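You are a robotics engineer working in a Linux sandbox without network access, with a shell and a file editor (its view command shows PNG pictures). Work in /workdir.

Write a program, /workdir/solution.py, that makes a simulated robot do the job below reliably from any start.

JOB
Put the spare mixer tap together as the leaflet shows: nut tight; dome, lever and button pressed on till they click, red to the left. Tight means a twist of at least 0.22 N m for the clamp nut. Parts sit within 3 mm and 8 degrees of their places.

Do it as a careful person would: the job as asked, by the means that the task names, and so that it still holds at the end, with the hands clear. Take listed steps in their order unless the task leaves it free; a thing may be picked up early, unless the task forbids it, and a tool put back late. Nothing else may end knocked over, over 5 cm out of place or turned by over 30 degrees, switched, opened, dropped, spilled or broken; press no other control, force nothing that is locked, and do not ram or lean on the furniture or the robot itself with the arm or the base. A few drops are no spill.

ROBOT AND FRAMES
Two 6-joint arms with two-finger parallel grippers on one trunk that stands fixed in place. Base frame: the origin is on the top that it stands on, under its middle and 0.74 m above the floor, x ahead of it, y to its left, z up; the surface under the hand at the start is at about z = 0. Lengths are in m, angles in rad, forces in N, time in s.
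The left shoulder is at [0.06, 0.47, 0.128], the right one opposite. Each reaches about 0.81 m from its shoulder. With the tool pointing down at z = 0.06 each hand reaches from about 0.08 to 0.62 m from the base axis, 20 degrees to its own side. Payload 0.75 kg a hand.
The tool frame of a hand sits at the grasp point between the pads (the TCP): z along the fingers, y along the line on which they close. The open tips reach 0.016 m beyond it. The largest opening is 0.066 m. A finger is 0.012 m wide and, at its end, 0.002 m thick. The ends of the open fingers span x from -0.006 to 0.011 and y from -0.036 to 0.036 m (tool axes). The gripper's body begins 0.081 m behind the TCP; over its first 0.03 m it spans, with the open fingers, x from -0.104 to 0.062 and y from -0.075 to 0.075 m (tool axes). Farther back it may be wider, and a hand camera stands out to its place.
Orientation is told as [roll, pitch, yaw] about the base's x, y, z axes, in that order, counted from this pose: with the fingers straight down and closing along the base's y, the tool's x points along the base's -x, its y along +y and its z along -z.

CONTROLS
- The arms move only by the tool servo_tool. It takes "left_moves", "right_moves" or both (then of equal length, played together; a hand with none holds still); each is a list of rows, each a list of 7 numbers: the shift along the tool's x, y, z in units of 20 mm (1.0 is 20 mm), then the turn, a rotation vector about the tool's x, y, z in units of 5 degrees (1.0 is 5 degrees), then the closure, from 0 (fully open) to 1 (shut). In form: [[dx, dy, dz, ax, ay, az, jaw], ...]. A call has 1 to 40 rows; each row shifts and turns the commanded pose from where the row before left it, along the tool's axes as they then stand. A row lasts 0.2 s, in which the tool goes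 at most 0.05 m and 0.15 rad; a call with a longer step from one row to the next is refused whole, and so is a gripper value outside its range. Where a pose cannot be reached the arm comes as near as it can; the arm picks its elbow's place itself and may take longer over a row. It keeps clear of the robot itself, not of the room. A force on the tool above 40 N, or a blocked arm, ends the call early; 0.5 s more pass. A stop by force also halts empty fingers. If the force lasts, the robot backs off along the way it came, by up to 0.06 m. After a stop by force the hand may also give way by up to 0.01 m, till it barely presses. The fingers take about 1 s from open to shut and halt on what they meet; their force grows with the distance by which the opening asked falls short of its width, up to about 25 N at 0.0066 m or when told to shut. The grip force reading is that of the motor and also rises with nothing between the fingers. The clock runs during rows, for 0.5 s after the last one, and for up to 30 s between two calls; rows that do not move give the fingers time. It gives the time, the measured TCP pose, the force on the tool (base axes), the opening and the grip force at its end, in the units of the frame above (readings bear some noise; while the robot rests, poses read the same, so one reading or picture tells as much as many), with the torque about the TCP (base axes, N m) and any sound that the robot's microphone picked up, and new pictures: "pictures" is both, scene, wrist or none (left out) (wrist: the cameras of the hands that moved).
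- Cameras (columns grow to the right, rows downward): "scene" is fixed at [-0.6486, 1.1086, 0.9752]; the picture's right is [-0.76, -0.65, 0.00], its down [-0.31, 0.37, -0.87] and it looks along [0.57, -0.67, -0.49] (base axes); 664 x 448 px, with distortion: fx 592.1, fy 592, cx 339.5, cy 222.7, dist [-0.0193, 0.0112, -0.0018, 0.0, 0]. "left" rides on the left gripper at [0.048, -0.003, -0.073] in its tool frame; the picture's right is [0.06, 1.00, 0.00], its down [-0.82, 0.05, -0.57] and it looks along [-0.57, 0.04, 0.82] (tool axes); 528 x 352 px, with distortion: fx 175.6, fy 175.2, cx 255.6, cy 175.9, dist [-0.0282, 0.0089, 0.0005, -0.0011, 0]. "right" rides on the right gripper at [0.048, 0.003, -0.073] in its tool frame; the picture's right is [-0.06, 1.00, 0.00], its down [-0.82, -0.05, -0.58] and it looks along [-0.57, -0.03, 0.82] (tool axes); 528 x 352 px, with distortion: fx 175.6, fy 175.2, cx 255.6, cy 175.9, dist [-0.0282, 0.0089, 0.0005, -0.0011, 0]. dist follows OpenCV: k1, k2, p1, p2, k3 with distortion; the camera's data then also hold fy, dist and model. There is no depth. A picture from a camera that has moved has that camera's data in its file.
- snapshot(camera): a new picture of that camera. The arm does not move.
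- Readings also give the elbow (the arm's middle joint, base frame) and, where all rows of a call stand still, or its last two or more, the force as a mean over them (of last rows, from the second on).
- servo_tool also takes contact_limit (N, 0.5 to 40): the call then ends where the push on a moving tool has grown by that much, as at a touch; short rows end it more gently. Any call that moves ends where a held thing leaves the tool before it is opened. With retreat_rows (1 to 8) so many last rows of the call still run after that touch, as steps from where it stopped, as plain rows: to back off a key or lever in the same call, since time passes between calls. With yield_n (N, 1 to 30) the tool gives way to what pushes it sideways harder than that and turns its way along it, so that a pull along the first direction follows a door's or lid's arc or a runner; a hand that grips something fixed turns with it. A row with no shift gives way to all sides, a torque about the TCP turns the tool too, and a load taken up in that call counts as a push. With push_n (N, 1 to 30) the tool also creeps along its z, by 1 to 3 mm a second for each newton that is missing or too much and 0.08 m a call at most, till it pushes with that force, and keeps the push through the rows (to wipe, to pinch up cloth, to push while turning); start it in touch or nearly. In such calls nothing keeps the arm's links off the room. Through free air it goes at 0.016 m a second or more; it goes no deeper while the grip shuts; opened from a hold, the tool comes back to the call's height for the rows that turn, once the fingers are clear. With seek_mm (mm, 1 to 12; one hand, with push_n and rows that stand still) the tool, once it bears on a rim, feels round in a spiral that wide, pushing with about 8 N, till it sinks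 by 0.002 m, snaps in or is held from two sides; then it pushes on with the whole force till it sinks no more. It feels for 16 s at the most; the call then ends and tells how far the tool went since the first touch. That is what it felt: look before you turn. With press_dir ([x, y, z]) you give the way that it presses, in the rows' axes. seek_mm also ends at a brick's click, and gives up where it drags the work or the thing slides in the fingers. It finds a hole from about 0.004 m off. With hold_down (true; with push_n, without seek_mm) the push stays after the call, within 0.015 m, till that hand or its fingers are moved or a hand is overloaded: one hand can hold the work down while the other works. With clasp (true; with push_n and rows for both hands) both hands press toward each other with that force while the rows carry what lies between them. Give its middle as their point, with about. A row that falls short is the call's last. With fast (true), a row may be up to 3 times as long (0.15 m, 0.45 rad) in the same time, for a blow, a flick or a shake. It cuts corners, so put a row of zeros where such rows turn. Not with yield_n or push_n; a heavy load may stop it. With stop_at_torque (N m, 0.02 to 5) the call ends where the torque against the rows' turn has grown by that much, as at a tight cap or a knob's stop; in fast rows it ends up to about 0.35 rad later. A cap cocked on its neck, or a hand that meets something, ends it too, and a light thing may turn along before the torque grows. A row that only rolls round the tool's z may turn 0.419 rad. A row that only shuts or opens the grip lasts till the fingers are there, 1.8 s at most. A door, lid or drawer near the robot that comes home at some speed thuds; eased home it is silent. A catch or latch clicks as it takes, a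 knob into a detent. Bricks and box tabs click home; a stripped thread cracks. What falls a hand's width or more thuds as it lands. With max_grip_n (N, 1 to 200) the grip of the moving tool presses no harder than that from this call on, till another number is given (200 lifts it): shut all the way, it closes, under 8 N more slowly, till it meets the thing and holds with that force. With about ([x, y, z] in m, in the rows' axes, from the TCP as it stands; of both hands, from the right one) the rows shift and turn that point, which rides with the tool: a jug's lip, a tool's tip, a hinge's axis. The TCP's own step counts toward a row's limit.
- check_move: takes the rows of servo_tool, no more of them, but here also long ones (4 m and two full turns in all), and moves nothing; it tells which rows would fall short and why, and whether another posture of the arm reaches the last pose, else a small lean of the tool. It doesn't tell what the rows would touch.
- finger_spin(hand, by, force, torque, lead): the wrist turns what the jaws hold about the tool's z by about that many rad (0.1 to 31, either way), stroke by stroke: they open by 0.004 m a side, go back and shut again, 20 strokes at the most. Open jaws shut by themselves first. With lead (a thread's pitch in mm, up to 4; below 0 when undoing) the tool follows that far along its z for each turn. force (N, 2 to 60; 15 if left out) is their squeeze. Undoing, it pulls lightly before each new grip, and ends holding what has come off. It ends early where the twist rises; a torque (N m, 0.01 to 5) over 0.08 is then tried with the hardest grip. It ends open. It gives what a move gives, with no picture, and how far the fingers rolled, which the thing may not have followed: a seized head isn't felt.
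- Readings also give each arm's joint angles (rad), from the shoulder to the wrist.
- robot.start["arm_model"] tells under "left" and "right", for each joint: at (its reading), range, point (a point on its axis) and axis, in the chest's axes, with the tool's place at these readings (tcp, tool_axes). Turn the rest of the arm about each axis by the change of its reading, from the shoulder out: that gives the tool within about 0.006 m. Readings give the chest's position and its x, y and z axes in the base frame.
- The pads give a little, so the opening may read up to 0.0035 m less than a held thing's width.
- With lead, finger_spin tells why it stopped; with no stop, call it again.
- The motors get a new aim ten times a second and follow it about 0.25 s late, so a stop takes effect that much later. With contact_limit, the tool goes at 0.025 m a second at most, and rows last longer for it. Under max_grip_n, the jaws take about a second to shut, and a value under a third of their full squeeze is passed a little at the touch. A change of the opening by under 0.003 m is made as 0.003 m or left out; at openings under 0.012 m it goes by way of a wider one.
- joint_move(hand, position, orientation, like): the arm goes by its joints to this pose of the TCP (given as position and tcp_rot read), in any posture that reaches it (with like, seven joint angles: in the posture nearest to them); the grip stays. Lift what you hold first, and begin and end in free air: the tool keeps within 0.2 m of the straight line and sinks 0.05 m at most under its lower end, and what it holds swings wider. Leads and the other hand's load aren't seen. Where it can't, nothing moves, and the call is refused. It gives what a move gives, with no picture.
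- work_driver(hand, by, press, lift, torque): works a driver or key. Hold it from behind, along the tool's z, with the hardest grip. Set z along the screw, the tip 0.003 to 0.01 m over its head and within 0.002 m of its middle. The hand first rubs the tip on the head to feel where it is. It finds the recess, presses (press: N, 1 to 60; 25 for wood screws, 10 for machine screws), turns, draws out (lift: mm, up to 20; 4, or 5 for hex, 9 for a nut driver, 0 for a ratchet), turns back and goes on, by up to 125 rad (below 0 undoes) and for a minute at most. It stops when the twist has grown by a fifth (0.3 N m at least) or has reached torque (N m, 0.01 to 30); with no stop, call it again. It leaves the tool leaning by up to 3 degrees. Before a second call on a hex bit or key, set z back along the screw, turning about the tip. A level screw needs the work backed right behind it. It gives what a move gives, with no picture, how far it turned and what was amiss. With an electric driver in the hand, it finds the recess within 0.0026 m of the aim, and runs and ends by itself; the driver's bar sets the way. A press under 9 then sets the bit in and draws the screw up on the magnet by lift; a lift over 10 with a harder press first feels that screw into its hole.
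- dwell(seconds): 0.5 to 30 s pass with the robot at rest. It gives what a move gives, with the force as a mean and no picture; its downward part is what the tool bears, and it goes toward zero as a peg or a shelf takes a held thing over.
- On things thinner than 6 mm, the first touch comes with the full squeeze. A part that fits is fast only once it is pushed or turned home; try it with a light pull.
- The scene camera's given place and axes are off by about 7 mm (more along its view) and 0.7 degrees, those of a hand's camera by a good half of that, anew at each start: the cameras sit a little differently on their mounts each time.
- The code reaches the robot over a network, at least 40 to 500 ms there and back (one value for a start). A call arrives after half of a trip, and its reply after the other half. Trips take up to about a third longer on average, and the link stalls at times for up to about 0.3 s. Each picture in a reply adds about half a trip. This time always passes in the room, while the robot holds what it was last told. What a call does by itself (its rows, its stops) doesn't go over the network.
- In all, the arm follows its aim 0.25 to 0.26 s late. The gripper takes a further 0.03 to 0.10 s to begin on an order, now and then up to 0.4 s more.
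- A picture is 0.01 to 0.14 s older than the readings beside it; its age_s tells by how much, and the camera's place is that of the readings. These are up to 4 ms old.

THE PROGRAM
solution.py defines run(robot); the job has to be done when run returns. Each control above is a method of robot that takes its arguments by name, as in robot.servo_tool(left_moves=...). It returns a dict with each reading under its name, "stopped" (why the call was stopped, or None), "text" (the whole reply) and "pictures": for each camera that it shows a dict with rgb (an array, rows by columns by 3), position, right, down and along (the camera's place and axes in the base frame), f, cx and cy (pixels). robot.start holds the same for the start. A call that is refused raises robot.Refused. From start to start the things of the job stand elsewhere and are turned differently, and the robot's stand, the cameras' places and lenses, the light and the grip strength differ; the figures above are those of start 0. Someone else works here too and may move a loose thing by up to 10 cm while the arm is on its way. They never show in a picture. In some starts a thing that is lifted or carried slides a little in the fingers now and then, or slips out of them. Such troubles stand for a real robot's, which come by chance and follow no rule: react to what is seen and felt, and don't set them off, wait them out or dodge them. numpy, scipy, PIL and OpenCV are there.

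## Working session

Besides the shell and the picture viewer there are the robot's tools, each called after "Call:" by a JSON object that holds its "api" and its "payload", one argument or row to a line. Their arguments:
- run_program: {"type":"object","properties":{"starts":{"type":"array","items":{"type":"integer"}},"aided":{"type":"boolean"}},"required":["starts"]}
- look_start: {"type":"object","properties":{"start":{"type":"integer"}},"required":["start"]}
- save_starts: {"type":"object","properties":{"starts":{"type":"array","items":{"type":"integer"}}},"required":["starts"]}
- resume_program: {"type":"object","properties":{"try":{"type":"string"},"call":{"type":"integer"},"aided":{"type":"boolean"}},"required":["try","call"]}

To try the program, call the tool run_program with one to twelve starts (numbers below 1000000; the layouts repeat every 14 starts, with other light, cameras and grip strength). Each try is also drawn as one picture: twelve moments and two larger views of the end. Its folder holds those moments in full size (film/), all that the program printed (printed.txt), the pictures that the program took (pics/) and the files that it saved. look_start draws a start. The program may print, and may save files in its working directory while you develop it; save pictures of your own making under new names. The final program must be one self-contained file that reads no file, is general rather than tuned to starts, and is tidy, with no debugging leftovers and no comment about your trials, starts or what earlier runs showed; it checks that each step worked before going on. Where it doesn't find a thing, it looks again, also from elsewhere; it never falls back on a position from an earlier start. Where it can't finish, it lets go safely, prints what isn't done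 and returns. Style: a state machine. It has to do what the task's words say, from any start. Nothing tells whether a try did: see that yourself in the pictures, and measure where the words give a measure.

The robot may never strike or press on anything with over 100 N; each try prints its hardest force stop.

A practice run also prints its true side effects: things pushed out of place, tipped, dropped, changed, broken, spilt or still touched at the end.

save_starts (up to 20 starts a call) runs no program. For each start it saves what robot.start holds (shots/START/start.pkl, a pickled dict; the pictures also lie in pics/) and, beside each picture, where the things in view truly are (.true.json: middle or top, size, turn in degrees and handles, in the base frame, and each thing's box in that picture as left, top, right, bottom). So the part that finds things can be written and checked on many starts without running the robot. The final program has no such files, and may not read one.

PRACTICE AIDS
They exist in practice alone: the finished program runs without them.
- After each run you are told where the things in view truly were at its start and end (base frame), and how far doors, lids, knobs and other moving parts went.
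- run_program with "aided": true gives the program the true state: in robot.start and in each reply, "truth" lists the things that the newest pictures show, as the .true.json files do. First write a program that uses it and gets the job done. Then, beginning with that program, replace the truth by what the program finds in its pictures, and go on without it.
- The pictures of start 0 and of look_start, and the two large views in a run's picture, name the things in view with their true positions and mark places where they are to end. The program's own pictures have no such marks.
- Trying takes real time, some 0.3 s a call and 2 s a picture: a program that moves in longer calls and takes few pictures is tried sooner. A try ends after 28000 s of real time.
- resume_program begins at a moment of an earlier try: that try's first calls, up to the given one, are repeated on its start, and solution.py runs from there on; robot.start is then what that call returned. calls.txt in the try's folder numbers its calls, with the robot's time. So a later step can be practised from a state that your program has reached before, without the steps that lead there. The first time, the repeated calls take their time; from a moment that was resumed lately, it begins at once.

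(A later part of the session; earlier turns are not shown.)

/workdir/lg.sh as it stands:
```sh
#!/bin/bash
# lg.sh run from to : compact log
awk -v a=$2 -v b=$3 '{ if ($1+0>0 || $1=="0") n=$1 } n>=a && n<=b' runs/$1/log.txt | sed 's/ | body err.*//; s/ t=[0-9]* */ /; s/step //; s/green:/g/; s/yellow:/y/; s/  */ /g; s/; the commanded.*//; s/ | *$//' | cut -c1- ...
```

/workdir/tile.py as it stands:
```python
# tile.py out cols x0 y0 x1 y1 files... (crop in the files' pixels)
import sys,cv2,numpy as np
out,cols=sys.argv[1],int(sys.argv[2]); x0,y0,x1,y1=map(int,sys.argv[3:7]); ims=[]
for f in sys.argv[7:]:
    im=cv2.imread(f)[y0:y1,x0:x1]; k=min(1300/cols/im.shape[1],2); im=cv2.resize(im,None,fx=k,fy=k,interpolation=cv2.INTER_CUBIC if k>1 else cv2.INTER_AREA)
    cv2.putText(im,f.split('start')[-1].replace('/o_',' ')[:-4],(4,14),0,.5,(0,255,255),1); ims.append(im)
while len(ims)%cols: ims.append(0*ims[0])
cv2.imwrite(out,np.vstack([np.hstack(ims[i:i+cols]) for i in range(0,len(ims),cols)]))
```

View /workdir/v/a.png

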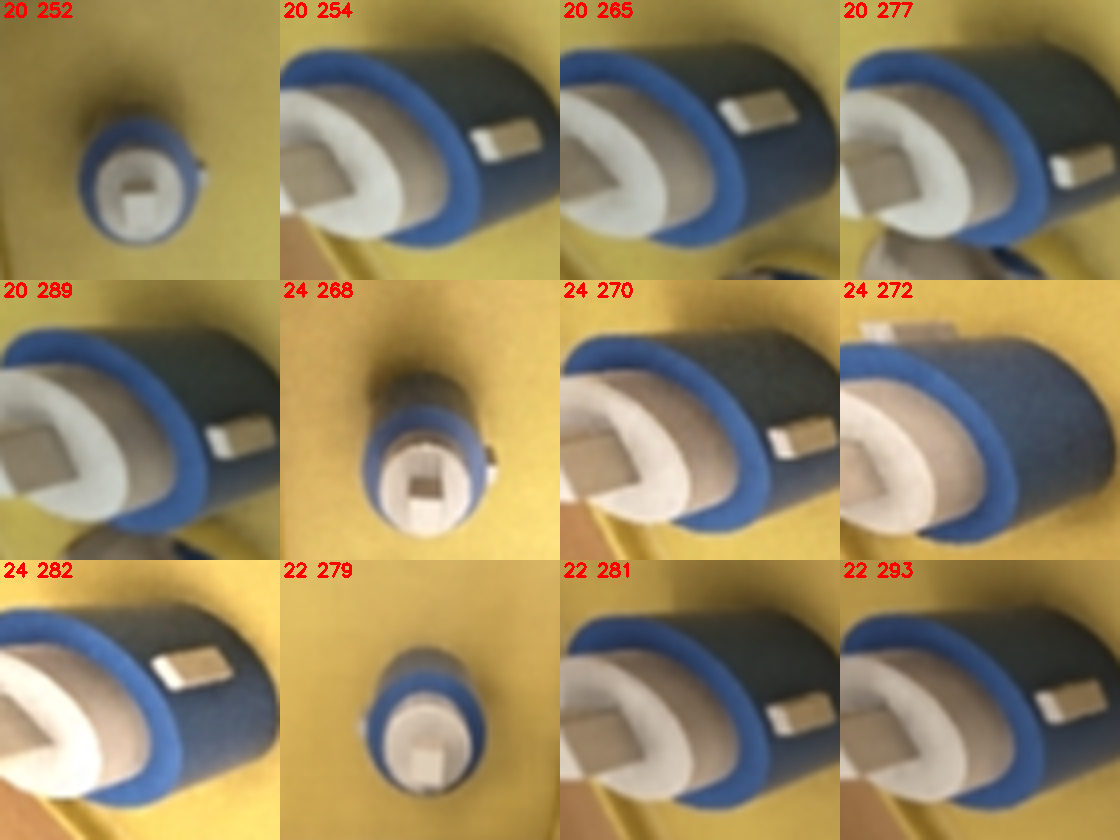

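```bash
cd /workdir && rm -f v/a.png; f() { ./lg.sh $1 $2 $3 $4 | grep -v ' z[0-9.]* e\[' | sed 's/ | .* err .*//'; }; f 060_start18 380 412 110; f 060_start22 505 575 110 | grep -v '=='; for d in runs/060_*; do grep -o 'body:[0-9.]*' $d/log.txt | cut -d: -f2 | sort -n | awk -v d=$d '{a[NR]=$1} END{printf "%s %s %s %s; ", substr(d,15), a[int(NR*.03)+1], a[int(NR*.1)+1], a[int(NR*.5)]}'; done; python3 tile.py v/a.png 2 150 0 900 520 $(ls runs/060_start18/o_38[5-9].jpg runs/060_start18/o_39*.jpg | sed -n '2,3p') $(ls runs/060_start22/o_51*.jpg | head -2)
```

```text
381 grip (62,) -> 62.300000000000004
384 look r g0.77 y0.88 body:0.57 nut:0.85 ON [ -0. -0.1 101.5] y6.1 t0.1
384 == clamp nut FASTEN
386 look r g0.85 body:0.66 nut:0.61 ON [ 0.1 0.1 101.5] y6.1 t0.1
388 look r g1.0 y0.95 body:0.45 nut:0.76 ON [ 0.1 0.3 101.3] y6.1 t0.1
clamp nut, fasten: the tap body is not seen where it should be
388 == clamp nut RECOVER
389 grip (80.0,) -> 66.0
393 look r g0.79 y0.91 body:0.55 nut:0.82 ON [ 0.1 0.3 101.4] y6.1 t0.1
393 == clamp nut FASTEN
395 look r g0.85 y0.86 body:0.6 nut:0.61 ON [ 0.1 0.3 101.3] y6.1 t0.1
397 look r g0.97 y0.95 body:0.44 nut:0.8 ON [ 0.1 0.3 101.4] y6.1 t0.1
clamp nut, fasten: the tap body is not seen where it should be
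397 == clamp nut RECOVER
398 grip (80.0,) -> 66.0
402 look r g0.79 y0.94 body:0.55 nut:0.87 ON [ 0.1 0.3 101.4] y6.1 t0.1
402 == clamp nut FASTEN
404 look r g0.85 y0.86 body:0.62 nut:0.73 ON [ 0.1 0.3 101.4] y6.1 t0.1
406 look r g0.97 y0.95 body:0.43 nut:0.81 ON [ 0.1 0.3 101.4] y6.1 t0.1
clamp nut, fasten: the tap body is not seen where it should be
406 == clamp nut RECOVER
407 grip (80.0,) -> 66.0
411 look r g0.79 y0.94 body:0.54 nut:0.72 ON [ 0.1 0.3 101.4] y6.1 t0.1
411 == clamp nut FASTEN
507 look r y1.0 lever:0.78
509 look r g0.98 body:0.48 lever:0.83 ON [ -0.3 1.8 168.3] y1.8 t1.2
511 look r g0.98 body:0.45 lever:0.81 ON [ 1.1 0.9 147.9] y2.3 t0.2
lever, set: the tap body is not seen where it should be
513 look r g1.0 body:0.44 lever:0.81 ON [ -1. 0.2 169.2] y1.9 t0.3
516 look l g1.0 y0.97 body:0.64
519 look r g1.0 body:0.46 lever:0.71 ON [ 0.4 -0.5 174.9] y2.5 t1.0
521 look r g0.95 body:0.47 lever:0.79 ON [ -1.2 -0.2 154.6] y2.0 t0.2
523 look r g1.0 body:0.44 lever:0.82 ON [ 0.4 0.5 148. ] y0.2 t0.3
lever, set: the tap body is not seen where it should be
528 grip (56.8,) -> 56.800000000000004
530 grip (70.80000000000001,) -> 65.9
533 look r y1.0 body:0.64 |
533 search [(0.69, 331, -315, -82), (0.62, 512, 40, -5), (0.53, 516, 115, 0)]
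535 look r y0.96 body:0.63 |
535 search [(1.03, 331, -314, -80), (0.54, 623, -148, 24), (0.53, 327, 83, 16)]
537 look r y0.94 body:0.67 lever:0.62
539 look r y0.84 lever:0.69
541 look r y0.95 lever:0.65
544 look r y0.97 lever:0.59
545 grip (0, 200) -> 42.9
548 look r y0.89 lever:0.78
550 look r g0.98 body:0.45 lever:0.83 ON [ -0.4 0.9 169.7] y1.7 t0.8
552 look r g1.0 body:0.46 lever:0.88 ON [ -0.4 -0.6 152.8] y2.3 t0.1
554 look r g0.97 body:0.47 lever:0.84 ON [ -0.8 -0.6 148.9] y-0.2 t0.1
556 look r g0.97 body:0.45 lever:0.86 ON [ 0.4 0.3 144.2] y-0.1 t0.2
lever, set: the tap body is not seen where it should be
558 look r g1.0 body:0.49 lever:0.9 ON [ -1. -0.7 168.8] y2.0 t0.1
560 look r g1.0 body:0.5 lever:0.87 ON [ -0.2 -0.1 150.6] y2.0 t0.1
562 look r g0.97 body:0.42 lever:0.81 ON [ -1. 0.6 150.8] y0.1 t0.2
lever, set: the tap body is not seen where it should be
569 grip (56.8,) -> 56.4
571 grip (70.80000000000001,) -> 65.9
574 look r y0.91 body:0.6 |
574 search [(0.73, 331, -314, -80), (0.7, 512, 49, -6), (0.57, 512, 82, -12)]
14 0.55 0.58 0.69; 15 0.65 0.69 0.8; 16 0.54 0.58 0.67; 18 0.47 0.52 0.65; 19 0.46 0.55 0.68; 20 0.51 0.57 0.67; 21 0.57 0.61 0.72; 22 0.44 0.47 0.71; 23 0.65 0.77 0.87; 24 0.52 0.55 0.68; 25 0.54 0.57 0.65; 27 0.74 0.79 0.87; 
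```

View /workdir/v/a.png

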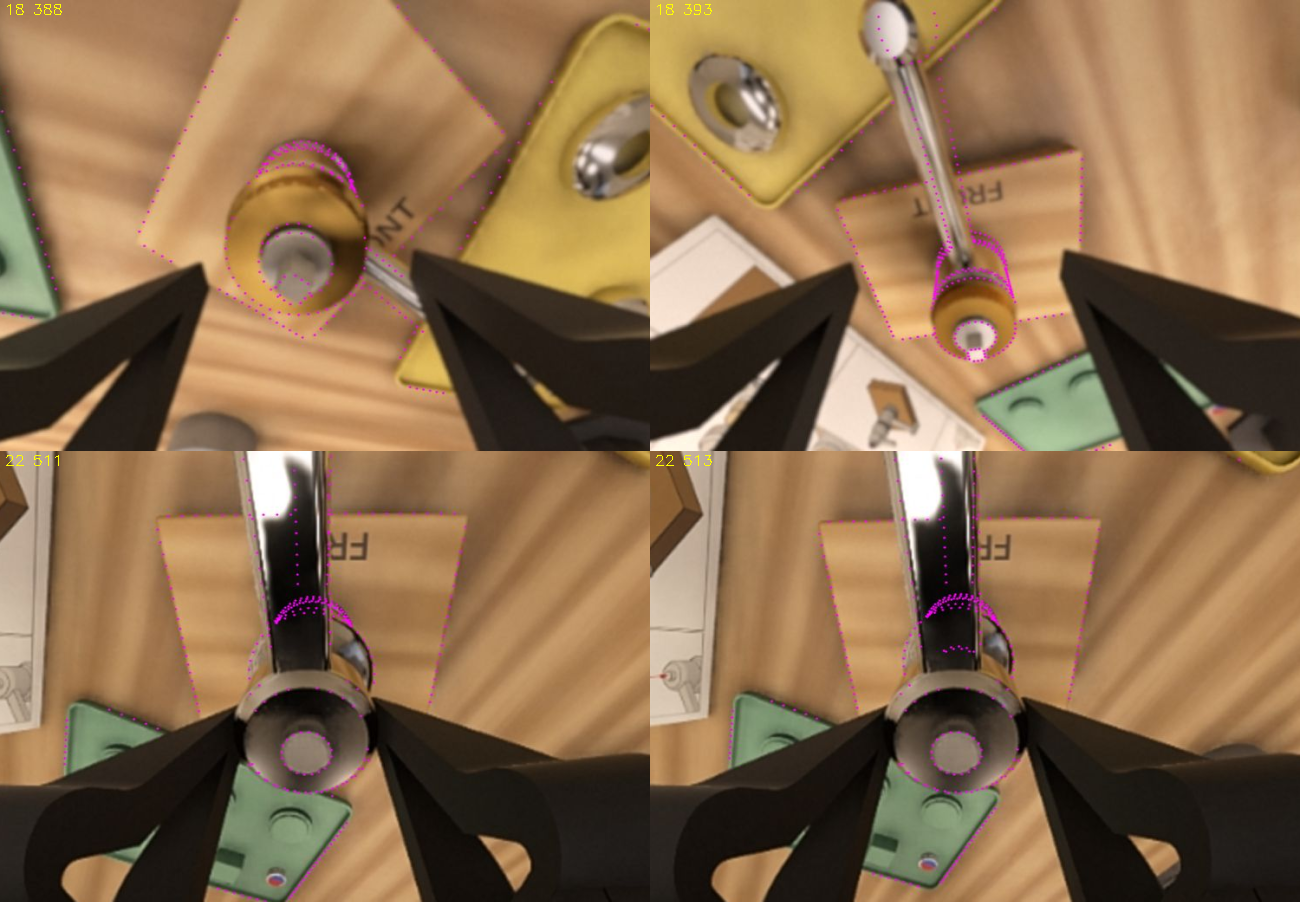

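```bash
cd /workdir && wc -l src/*.py && cat src/k_job.py
```

```text
  106 src/a_geom.py
  177 src/b_shapes.py
  141 src/c_shot.py
  101 src/d_belief.py
  143 src/e_hand.py
  112 src/e_move.py
  124 src/f_track.py
   81 src/g_search.py
  221 src/h_parts.py
  544 src/k_job.py
 1750 total
# ---------------------------------------------------------------- the job

class State(Enum):
    SURVEY = auto()
    FIND = auto()
    PICK = auto()
    CARRY = auto()
    SET = auto()
    FASTEN = auto()
    CHECK = auto()
    RECOVER = auto()
    GIVE_UP = auto()
    CLEAR = auto()
    DONE = auto()


class Job:
    """Each state is the method of its name, and returns the next state."""

    MOST_TROUBLES = 8       # with one part

    def __init__(self, robot):
        self.robot = robot
        belief = Belief()
        self.hands = [Hand(robot, side, belief) for side in ("left", "right")]
        self.bench = Bench(belief)
        self.hand, self.tap, self.piece = self.hands[0], self.bench.tap, self.bench.piece
        self.waiting = list(PARTS)
        self.state = State.SURVEY
        self.begin_part()

    def begin_part(self):
        self.part = self.waiting[0]
        self.bench.take_up(self.part)
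        self.last_seen = np.array([330.0, 250 * self.part.side, 0])
        self.turn = 0.0             # of the piece on the tap
        self.picked_at = None
        self.fastened = False
        self.troubles = self.carries = 0

    def run(self):
        while self.state is not State.DONE:
            self.step()
        if self.waiting:
            print("Not done:", ", ".join(part.name for part in self.waiting))

    def step(self):
        try:
            self.state = getattr(self, self.state.name.lower())()
        except (Trouble, self.robot.Refused) as trouble:
            print(f"{self.part.name}, {self.state.name.lower()}: {trouble}")
            self.troubles += 1
            onward = State.RECOVER if self.troubles <= self.MOST_TROUBLES else State.GIVE_UP
            self.state = {State.GIVE_UP: State.CLEAR, State.CLEAR: State.DONE}.get(self.state, onward)

    # -------- states

    def survey(self):
        for hand in self.hands:
            shot = Shot(hand, self.robot.start["pictures"][hand.side])
            calibrate(shot)
            self.bench.survey(shot)
        return State.FIND

    def find(self):
        if not self.tap.known:
            self.look_for(self.tap, np.array([330.0, 0, 0]))
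        self.piece.forget()
        try:
            self.look_for(self.piece, self.last_seen)
        except Trouble:
            if self.carries and self.is_on_tap():
                return State.FASTEN
            self.troubles += 3
            raise
        self.last_seen = self.piece.pose()[:3, 3]
        return State.PICK

    def pick(self):
        part, piece = self.part, self.piece
        favoured = (0, 0, 0.9, -0.9, 1.6)[self.troubles % 5]
        plans = [(best_grip(hand, self.bench, part, part.grips, favoured), hand) for hand in self.hands]
        plans = [(plan[0] + 0.3 * (hand.sign * self.last_seen[1] < 0), plan[1], hand) for plan, hand in plans if plan]
        if not plans:
            raise Trouble("no hand can take it to the tap")
        _, axes, hand = min(plans, key=lambda plan: plan[0])
        self.use(hand)
        hand.gap = WIDEST
        over = part.height - part.hold + part.depth

        def goal(gap):
            """The open hand with a gap between its tips and the piece."""
            return raised(grip_pose(part, piece.pose(), axes), over + min(gap, 15)) @ pose(-UP * max(gap - 15, 0))

        self.travel(goal(100))
        self.look(piece)
        if part.shape is CARTRIDGE:
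            self.find_key()
            axes = self.regard(part.grips)
            self.travel(goal(100))
        hand.move(goal(45))
        self.look(piece)
        if part.pad and tilt_of(piece.pose()) < 0.1:
            self.settle()
        if part.shape is SEAL:
            axes = self.free_seal()
        hand.move(goal(12), pace=10)
        self.look(piece)
        hand.move(goal(4), pace=4, onward=True)
        hand.home_in(goal(-over), 2.5 if part.pad else 1.2)
        self.look()
        upright = pose(piece.pose()[:3, 3]) @ turned(yaw_of(piece.pose()))
        hand.grip(0, part.force)
        if part.shape is SEAL:
            piece.put(inverse(grip_pose(part, upright, axes)) @ upright, doubt(2, 2, 0.06), hand)
        else:
            piece.hand_over(hand, doubt(1.2, 0.6, 0.02, 0.03))
        self.feel()
        self.picked_at = hand.pose()
        hand.move(raised(self.picked_at, 7), pace=3)
        hand.move(raised(self.picked_at, 45), pace=10, onward=True)
        piece.loosen(doubt(0.3, 0.3, 0.03, 0.01))
        self.look(piece)
        self.carries = 0
        return State.CARRY

    def carry(self):
        hand = self.hand
        self.carries += 1
        for _ in range(3):
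            plan = best_turn(hand, self.bench, self.part, self.piece.local(), 0.5)
            if plan is None:
                raise Trouble("the tap is out of reach with this grip")
            self.turn = plan[1]
            self.travel(self.holding_at(self.bench.clearance()))
            self.tap.loosen(doubt(2, 0, 0, 0.02))
            self.piece.loosen(doubt(0.3, 0.3, 0.02, 0.01))
            if self.look(self.piece)[self.tap]:
                return State.SET
            self.look_for(self.tap, self.tap.pose()[:3, 3])
            self.use(hand)
        raise Trouble("the tap is not seen under it")

    def set(self):
        hand, part = self.hand, self.part
        hand.move(self.holding_at(part.rim + 14), pace=6)
        self.look(self.piece, self.tap)
        for shift, twist in (((0, 0), 0), ((0, 0), 0), ((0.7, 0), 2), ((-0.7, 0), -2), ((0, 0.7), 4), ((0, -0.7), -4)):
            def goal(height):
                return self.holding_at(height, shift, np.radians(twist))

            for gap in (9, 7):
                hand.move(goal(part.rim + gap), pace=3, onward=True)
                self.look(self.piece, self.tap)
            if self.lay_seal() if part.shape is SEAL else self.slide_on(goal):
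                return State.FASTEN
            hand.move(goal(part.rim + 9), pace=4)
            self.tap.loosen(doubt(1, 0, 0, 0.01))
            self.piece.loosen(doubt(0.7, 1, 0.03, 0.02))
            self.look(self.piece, self.tap)
        raise Trouble("it does not go onto the tap")

    def fasten(self):
        part = self.part
        if part.shape is NUT:
            self.fastened = self.screw()
        elif part.clicks:
            self.fastened = self.fastened or self.press(50)
        else:
            if part.rest > part.seat or not self.is_seated():
                self.press(42 if part.rest > part.seat else 22)
            if part.shape is SPOUT:
                self.swing()
            self.fastened = True
        return State.CHECK

    def check(self):
        part, bench = self.part, self.bench
        self.inspect()
        turn = yaw_of(self.piece.local())
        if not self.is_seated():
            raise Trouble("it is not down in its place")
        if not self.fastened:
            raise Trouble("it is not fast")
        if abs(turn) > 0.1 and (part.keyed or part.shape is SPOUT):
            raise Trouble("it does not face the front")
        bench.seated.append((part, self.resting(part.seat, turn)))
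        bench.restack(bench.seated)
        self.piece.forget()
        self.waiting.pop(0)
        if not self.waiting:
            return State.CLEAR
        self.begin_part()
        return State.FIND

    def recover(self):
        hand, piece = self.hand, self.piece
        if piece.parent is hand and self.holds():
            if self.carries < 2:
                return State.CARRY
            self.put_down()
        if piece.known:
            self.last_seen = piece.pose()[:3, 3]
        at_tap = piece.parent and np.hypot(*(self.last_seen - self.tap.pose()[:3, 3])[:2]) < 45
        if piece.parent is hand:
            piece.forget()
        hand.grip(hand.opening + 14)
        self.withdraw()
        return State.FASTEN if at_tap and self.is_on_tap() else State.FIND

    def give_up(self):
        if self.piece.parent is self.hand and self.holds():
            self.put_down()
        return State.CLEAR

    def clear(self):
        self.hand.grip(WIDEST)
        self.park()
        return State.DONE

    # -------- getting about

    def lowest(self, tool):
        """The height of the fingertips or of the foot of their load."""
        height = placed(tool, TIPS)[2]
        return min(height, (tool @ self.piece.local())[2, 3]) if self.piece.parent is self.hand else height

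    def level(self):
        """The height at which the hand passes over all things."""
        top = self.part.rest + self.part.height if self.piece.parent is self.tap else 0
        return max(self.bench.clearance(), top + MARGIN)

    def lifted(self, tool):
        above = raised(tool, max(self.level() - self.lowest(tool), 0))
        return above if self.hand.posture(above) is not None else self.hand.stance(placed(above, TIPS))

    def withdraw(self):
        self.hand.move(self.lifted(self.hand.pose()), pace=12)

    def travel(self, goal):
        if goal is None:
            raise Trouble("a place is out of reach")
        self.hand.move(self.lifted(self.hand.pose()), self.lifted(goal), goal)

    def park(self):
        hand = self.hand
        place = pose((230, 300 * hand.sign, 230), tool_axes(-0.6 * hand.sign, 0))
        if np.linalg.norm(difference(place, hand.pose())[:3]) > 30:
            self.travel(place)

    def use(self, hand):
        """Works on with this hand, and has the other out of its way."""
        self.hand = self.hands[hand is self.hands[0]]
        self.park()
        self.hand = hand

    # -------- looking

    def look(self, *needed):
        found = self.bench.update(self.hand.shot())
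        if self.piece.parent is self.hand:
            self.feel()
        for thing in needed:
            if not found[thing]:
                raise Trouble(f"the {thing.name} is not seen where it should be")
        return found

    def look_for(self, thing, guess):
        """Takes the empty hands from view to view, those near a guess first, till they have found a thing."""
        views = [(hand, pose((x, y * hand.sign, 210), tool_axes(0, 0))) for hand in self.hands
                 for x in (190, 280, 370, 450) for y in (60, 250, 380) if self.piece.parent is not hand]
        views = sorted((view for view in views if view[0].reaches(view[1])),
                       key=lambda view: np.abs(view[1][:2, 3] - guess[:2]) @ [1, 0.7])
        for hand, view in views:
            self.use(hand)
            hand.gap = WIDEST
            self.travel(view)
            shot = hand.shot()
            found = self.bench.survey(shot)
            if found[thing] or thing is self.piece and self.bench.spot(thing, shot, self.part.pad):
                return
        raise Trouble(f"the {thing.name} is nowhere to be seen")

    def settle(self):
        """Decides from its height whether the piece is on its pad."""
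        frame = self.piece.pose()
        floor = self.bench.floor(frame[None, :3, 3])[0]
        surprise = min((floor + pad - frame[2, 3] for pad in (0, self.part.pad)), key=abs)
        self.piece.belief.measure(np.linalg.solve(twist_map(frame), self.piece.jacobian())[2:3], [surprise], [0.3])

    def find_key(self):
        """Tells which side of the cartridge has the key, by looking at its sides aslant."""
        hand, piece, votes = self.hand, self.piece, np.zeros(4)
        quarters = [turned(k * np.pi / 2) for k in range(4)]
        middle = piece.pose()[:3, 3]
        for side in sorted((-(piece.pose() @ quarter)[:3, 1] for quarter in quarters), key=lambda side: side[0])[:3]:
            yaw = np.arctan2(side[1], side[0]) + np.pi / 2
            yaw += np.pi * (abs(wrap(yaw - hand.outward(middle))) > np.pi / 2)
            view = pose(middle + 125 * side + 35 * heading(yaw) + UP * 110, tool_axes(yaw, 0))
            if not (hand.reaches(view) and self.bench.leaves_room(view)):
                continue
            self.travel(view)
            shot = hand.shot()
            if self.bench.update(shot)[piece]:
                votes += [key_seen(shot, piece.pose() @ quarter) for quarter in quarters]
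            if votes.max() > 0.4:
                break
        if np.diff(np.sort(votes))[-1] < 0.3:
            raise Trouble("the cartridge's key is not seen")
        piece.hand_over(None, np.zeros(6))
        piece.put(piece.pose() @ quarters[votes.argmax()], doubt(2, 0.3, 0.003, 0.04))

    def view_tap(self):
        """Looks at the tap aslant.  Returns the picture and what was found in it."""
        for _ in range(2):
            above = self.bench.on_axis(self.level())
            self.withdraw()
            self.hand.gap = WIDEST
            self.travel(self.hand.stance(above - 70 * heading(self.hand.outward(above))))
            self.tap.loosen(doubt(1.5, 0, 0, 0.015))
            shot = self.hand.shot()
            found = self.bench.update(shot)
            if found[self.tap]:
                return shot, found
            self.look_for(self.tap, above)
        raise Trouble("the tap is not seen")

    def inspect(self):
        if not self.is_on_tap():
            raise Trouble("it is not seen on the tap")

    def is_on_tap(self):
        shot, found = self.view_tap()
        return found[self.piece] or self.bench.spot_on_tap(self.part, shot, self.turn) > 0.75

    def is_seated(self):
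        frame = self.piece.local()
        return frame[2, 3] < self.part.seat + 3 and tilt_of(frame) < 0.12

    # -------- handling

    def regard(self, grips):
        plan = best_grip(self.hand, self.bench, self.part, grips)
        if plan is None:
            raise Trouble("the hand cannot take it to the tap")
        return plan[1]

    def holds(self):
        return -4 < self.hand.opening - self.part.width < 3

    def feel(self):
        if not self.holds():
            raise Trouble("the fingers do not hold it")

    def free_seal(self):
        """Tips the seal off its peg with one finger, so that its wall can be pinched.  Returns the axes for that."""
        hand, piece = self.hand, self.piece
        middle, normal = piece.pose()[:3, 3], piece.pose()[:3, 2]
        tray_yaw = yaw_of(self.bench.trays[0].pose()) if self.bench.trays[0].known else 0
        yaw = tray_yaw + np.round((hand.outward(middle) - tray_yaw) / (np.pi / 6)) * np.pi / 6
        side, axes = heading(yaw - np.pi / 2), tool_axes(yaw, 0) @ rotation([-np.pi / 6, 0, 0])

        def finger_at(radius, height):
            return pose(piece.pose()[:3, 3] + radius * side + UP * height - axes @ [3, -12, 16.5], axes)

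        if tilt_of(piece.pose()) > 0.1:
            yaw = np.arctan2(normal[1], normal[0]) - np.pi / 2
        elif middle[2] > self.bench.floor(middle[None])[0] + 4:
            hand.gap = 24
            for step, pace in (((45, 38), 30), ((34, 10), 8)):
                hand.move(finger_at(*step), pace=pace)
                self.look(piece)
            for step in ((30, -4), (23.5, -4.5)):
                hand.move(finger_at(*step), pace=3, onward=True)
            hand.move(finger_at(23.5, 1), finger_at(18, 6), pace=2, onward=True)
            hand.move(finger_at(24, 8), finger_at(26, 23), pace=4)
            piece.put(pose(piece.pose()[:3, 3] - 7.5 * side, rotation(0.27 * np.cross(side, UP))), doubt(2, 1.5, 0.07))
        hand.gap = 20
        return self.regard([(yaw - yaw_of(piece.pose()), 0)])

    def resting(self, height, turn):
        """The piece's pose on the tap when it is let go."""
        return pose(UP * height) @ turned(turn) @ (SPOUT_DROOP if self.part.shape is SPOUT else np.eye(4))

    def holding_at(self, height, shift=(0, 0), twist=0.0):
        """The tool's pose that holds the piece upright at a height on the tap."""
        return self.tap.pose() @ pose((*shift, height)) @ turned(self.turn + twist) @ inverse(self.piece.local())

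    def lay_seal(self):
        """Lets the seal go in line with the rim, which the fingertips cannot pass.  Returns whether it did."""
        level = self.holding_at(BODY_TOP)
        goal = raised(level, self.bench.on_axis(BODY_TOP)[2] - self.lowest(level) + 1.2)
        self.hand.home_in(goal, 1.8, 0.7, 10)
        if not self.hand.is_at(goal, 1.0, 2.5):
            return False
        self.let_go(self.part.rest, doubt(1, 1.5, 0.1))
        self.inspect()
        return True

    def slide_on(self, goal):
        """Lowers the piece onto the tap.  Returns whether it went on, and is let go."""
        hand, part, clicks = self.hand, self.part, self.hand.clicks
        if not hand.is_at(goal(part.rim + 5), 0.6, 4):
            hand.home_in(goal(part.rim + 5), 4, 0.6)
        height = hand.sink(goal, part.rim + 4, part.rest - 2, 12)
        self.fastened = hand.clicks > clicks
        self.feel()
        if height < min(part.rest + 4, max(part.rim - 4, part.rest + 2.5)):
            self.let_go(part.rest, doubt(0.3, 1.5, 0.006, 0.05))
            self.inspect()
        elif part.rest == part.seat and height < part.rim - 4:
            self.let_go(height, doubt(0.3, 1, 0.02, 0.05), tipped=0.2)
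        else:
            return False
        return True

    def let_go(self, height, sigmas, tipped=0.0):
        """Opens, and takes the piece to be at this height on the tap, tipped by so much about the line of the grip."""
        back = inverse(self.tap.pose())
        frame = self.resting(height, yaw_of(back @ self.piece.pose()))
        frame[:3, :3] = rotation(tipped * (back @ self.hand.pose())[:3, 1]) @ frame[:3, :3]
        self.hand.grip(self.part.width + (9 if self.part.shape is SEAL else 14))
        self.piece.put(frame, sigmas, self.tap)

    def put_down(self):
        """Sets what the hand still holds down where it came from, and opens."""
        self.travel(raised(self.picked_at, 20))
        self.hand.sink(lambda height: raised(self.picked_at, height), 20, -8, 6)
        self.piece.forget()
        self.hand.grip(self.part.width + 14)
        self.withdraw()

    def over_tap(self):
        """Brings a hand over the tap that need not lean far, its fingers along the slope of the piece if it has one.

        Returns the tool's axes."""
        above, normal, options = self.bench.on_axis(self.level()), self.piece.pose()[:3, 2], []
        for hand in self.hands:
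            for roll in (0, 0.5, -0.5, 1, -1, 1.5, -1.5) if tilt_of(self.piece.pose()) > 0.06 else (0,):
                yaw = hand.outward(above) + roll
                tool = hand.stance(above, yaw)
                if tool is not None:
                    cost = np.arccos(-tool[2, 2]) + 0.1 * (hand is not self.hand) + 0.1 * abs(roll)
                    options.append((cost + 3 * abs(normal @ heading(yaw)), hand, tool))
        if not options:
            raise Trouble("the tap is out of reach")
        _, hand, tool = min(options, key=lambda option: option[0])
        self.use(hand)
        hand.gap = WIDEST
        self.travel(tool)
        self.look(self.tap)
        return tool[:3, :3]

    def press(self, lead):
        """Presses the piece down with both fingertips.  Returns whether it clicked."""
        axes = self.over_tap()
        hand, part, piece = self.hand, self.part, self.piece
        gap, top = part.press

        def goal(height):
            return tips_at(self.bench.on_axis(height), axes)

        begin, clicks = max(piece.local()[2, 3] + part.height, BODY_TOP + 3) + 6, hand.clicks
        hand.gap = gap
        hand.move(goal(begin + 9), pace=8)
        self.look(self.tap)
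        hand.home_in(goal(begin), 4)
        height = hand.sink(goal, begin, part.seat + top - 12, lead, 10 if part.clicks and self.troubles else 4)
        hand.move(goal(begin + 9), pace=10)
        stuck = height - top > part.seat + 3
        piece.put(self.resting(height - top if stuck else part.seat, yaw_of(piece.local())),
                  doubt(0.3, 3, 0.15, 0.02) if stuck else doubt(0.3, 1.5, 0.006, 0.02), self.tap)
        return hand.clicks > clicks

    def stroke(self, turn, rise, pitch, **options):
        """Grips the piece round the tap's axis and turns it by as much of a turn as the wrist allows.

        Returns how far it turned, and whether it came to a stop that held at a second try."""
        hand, part = self.hand, self.part
        outward, height = hand.outward(self.tap.pose()[:3, 3]), self.piece.local()[2, 3]

        def goal(yaw, above):
            return grip_pose(part, self.tap.pose() @ pose(UP * (height + rise + above)), tool_axes(yaw, lean))

        for lean, half in [(0, 2.4)] + [(lean, half) for lean in LEANS[1:] for half in (1.3, 0.9)]:
            if hand.reaches(*(goal(outward + roll, 14) for roll in (-half, 0, half))):
                break
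        starts = outward + np.linspace(-half, half, 17)
        if part.shape is SPOUT:
            starts = starts[np.abs(np.sin(starts - yaw_of(self.piece.pose()))) > 0.65]
        ends = np.clip(starts + turn, outward - half, outward + half)
        best = np.argmax(np.abs(ends - starts) - 0.01 * np.abs(starts + ends - 2 * outward))
        start, end = starts[best], ends[best]

        def arc(first, last):
            return [goal(yaw, pitch * (yaw - start) / (2 * np.pi) - 1)
                    for yaw in np.linspace(first, last, int(abs(last - first) / 0.4) + 2)[1:]]

        def reached():
            return outward + wrap(tool_yaw(hand.pose()) - outward)

        hand.move(goal(outward, 14), goal(start, 14), pace=10)
        self.look(self.tap)
        hand.move(goal(start, 6), pace=4, onward=True)
        hand.home_in(goal(start, 0), 2.2)
        hand.grip(0)
        self.feel()
        before, firm = reached(), False
        if hand.move(*arc(start, end), pace=3, onward=True, **options):
            stop = reached()
            firm = hand.move(*arc(stop, max(stop - 0.5, outward - 2.8)), pace=3, onward=True, **options)
        self.feel()
        done = reached() - before
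        hand.grip(WIDEST)
        hand.move(goal(reached(), 14), goal(outward, 14), pace=8)
        frame = self.resting(max(height + pitch * done / (2 * np.pi), part.seat), yaw_of(self.piece.local()) + done)
        self.piece.put(frame, doubt(0.3, 0.5, 0.006, 0.06), self.tap)
        self.tap.loosen(doubt(2, 0, 0, 0.03))
        return done, firm

    def screw(self):
        """Turns the nut down till it is tight.  Returns whether it is."""
        self.over_tap()
        total = 0.0
        while total > -12 * np.pi:
            done, firm = self.stroke(-2 * np.pi, 1.5, NUT_PITCH, stop_at_torque=NUT_TORQUE)
            total += min(done, -1)
            if firm:
                return True
        return False

    def swing(self):
        """Turns the spout to the front."""
        for _ in range(4):
            turn = yaw_of(self.piece.local())
            if abs(turn) < 0.035:
                break
            self.over_tap()
            self.stroke(swing_to_front(self.tap.pose(), turn) if abs(turn) > 0.5 else -turn, -2, 0)
            self.inspect()


def run(robot):
    Job(robot).run()
```

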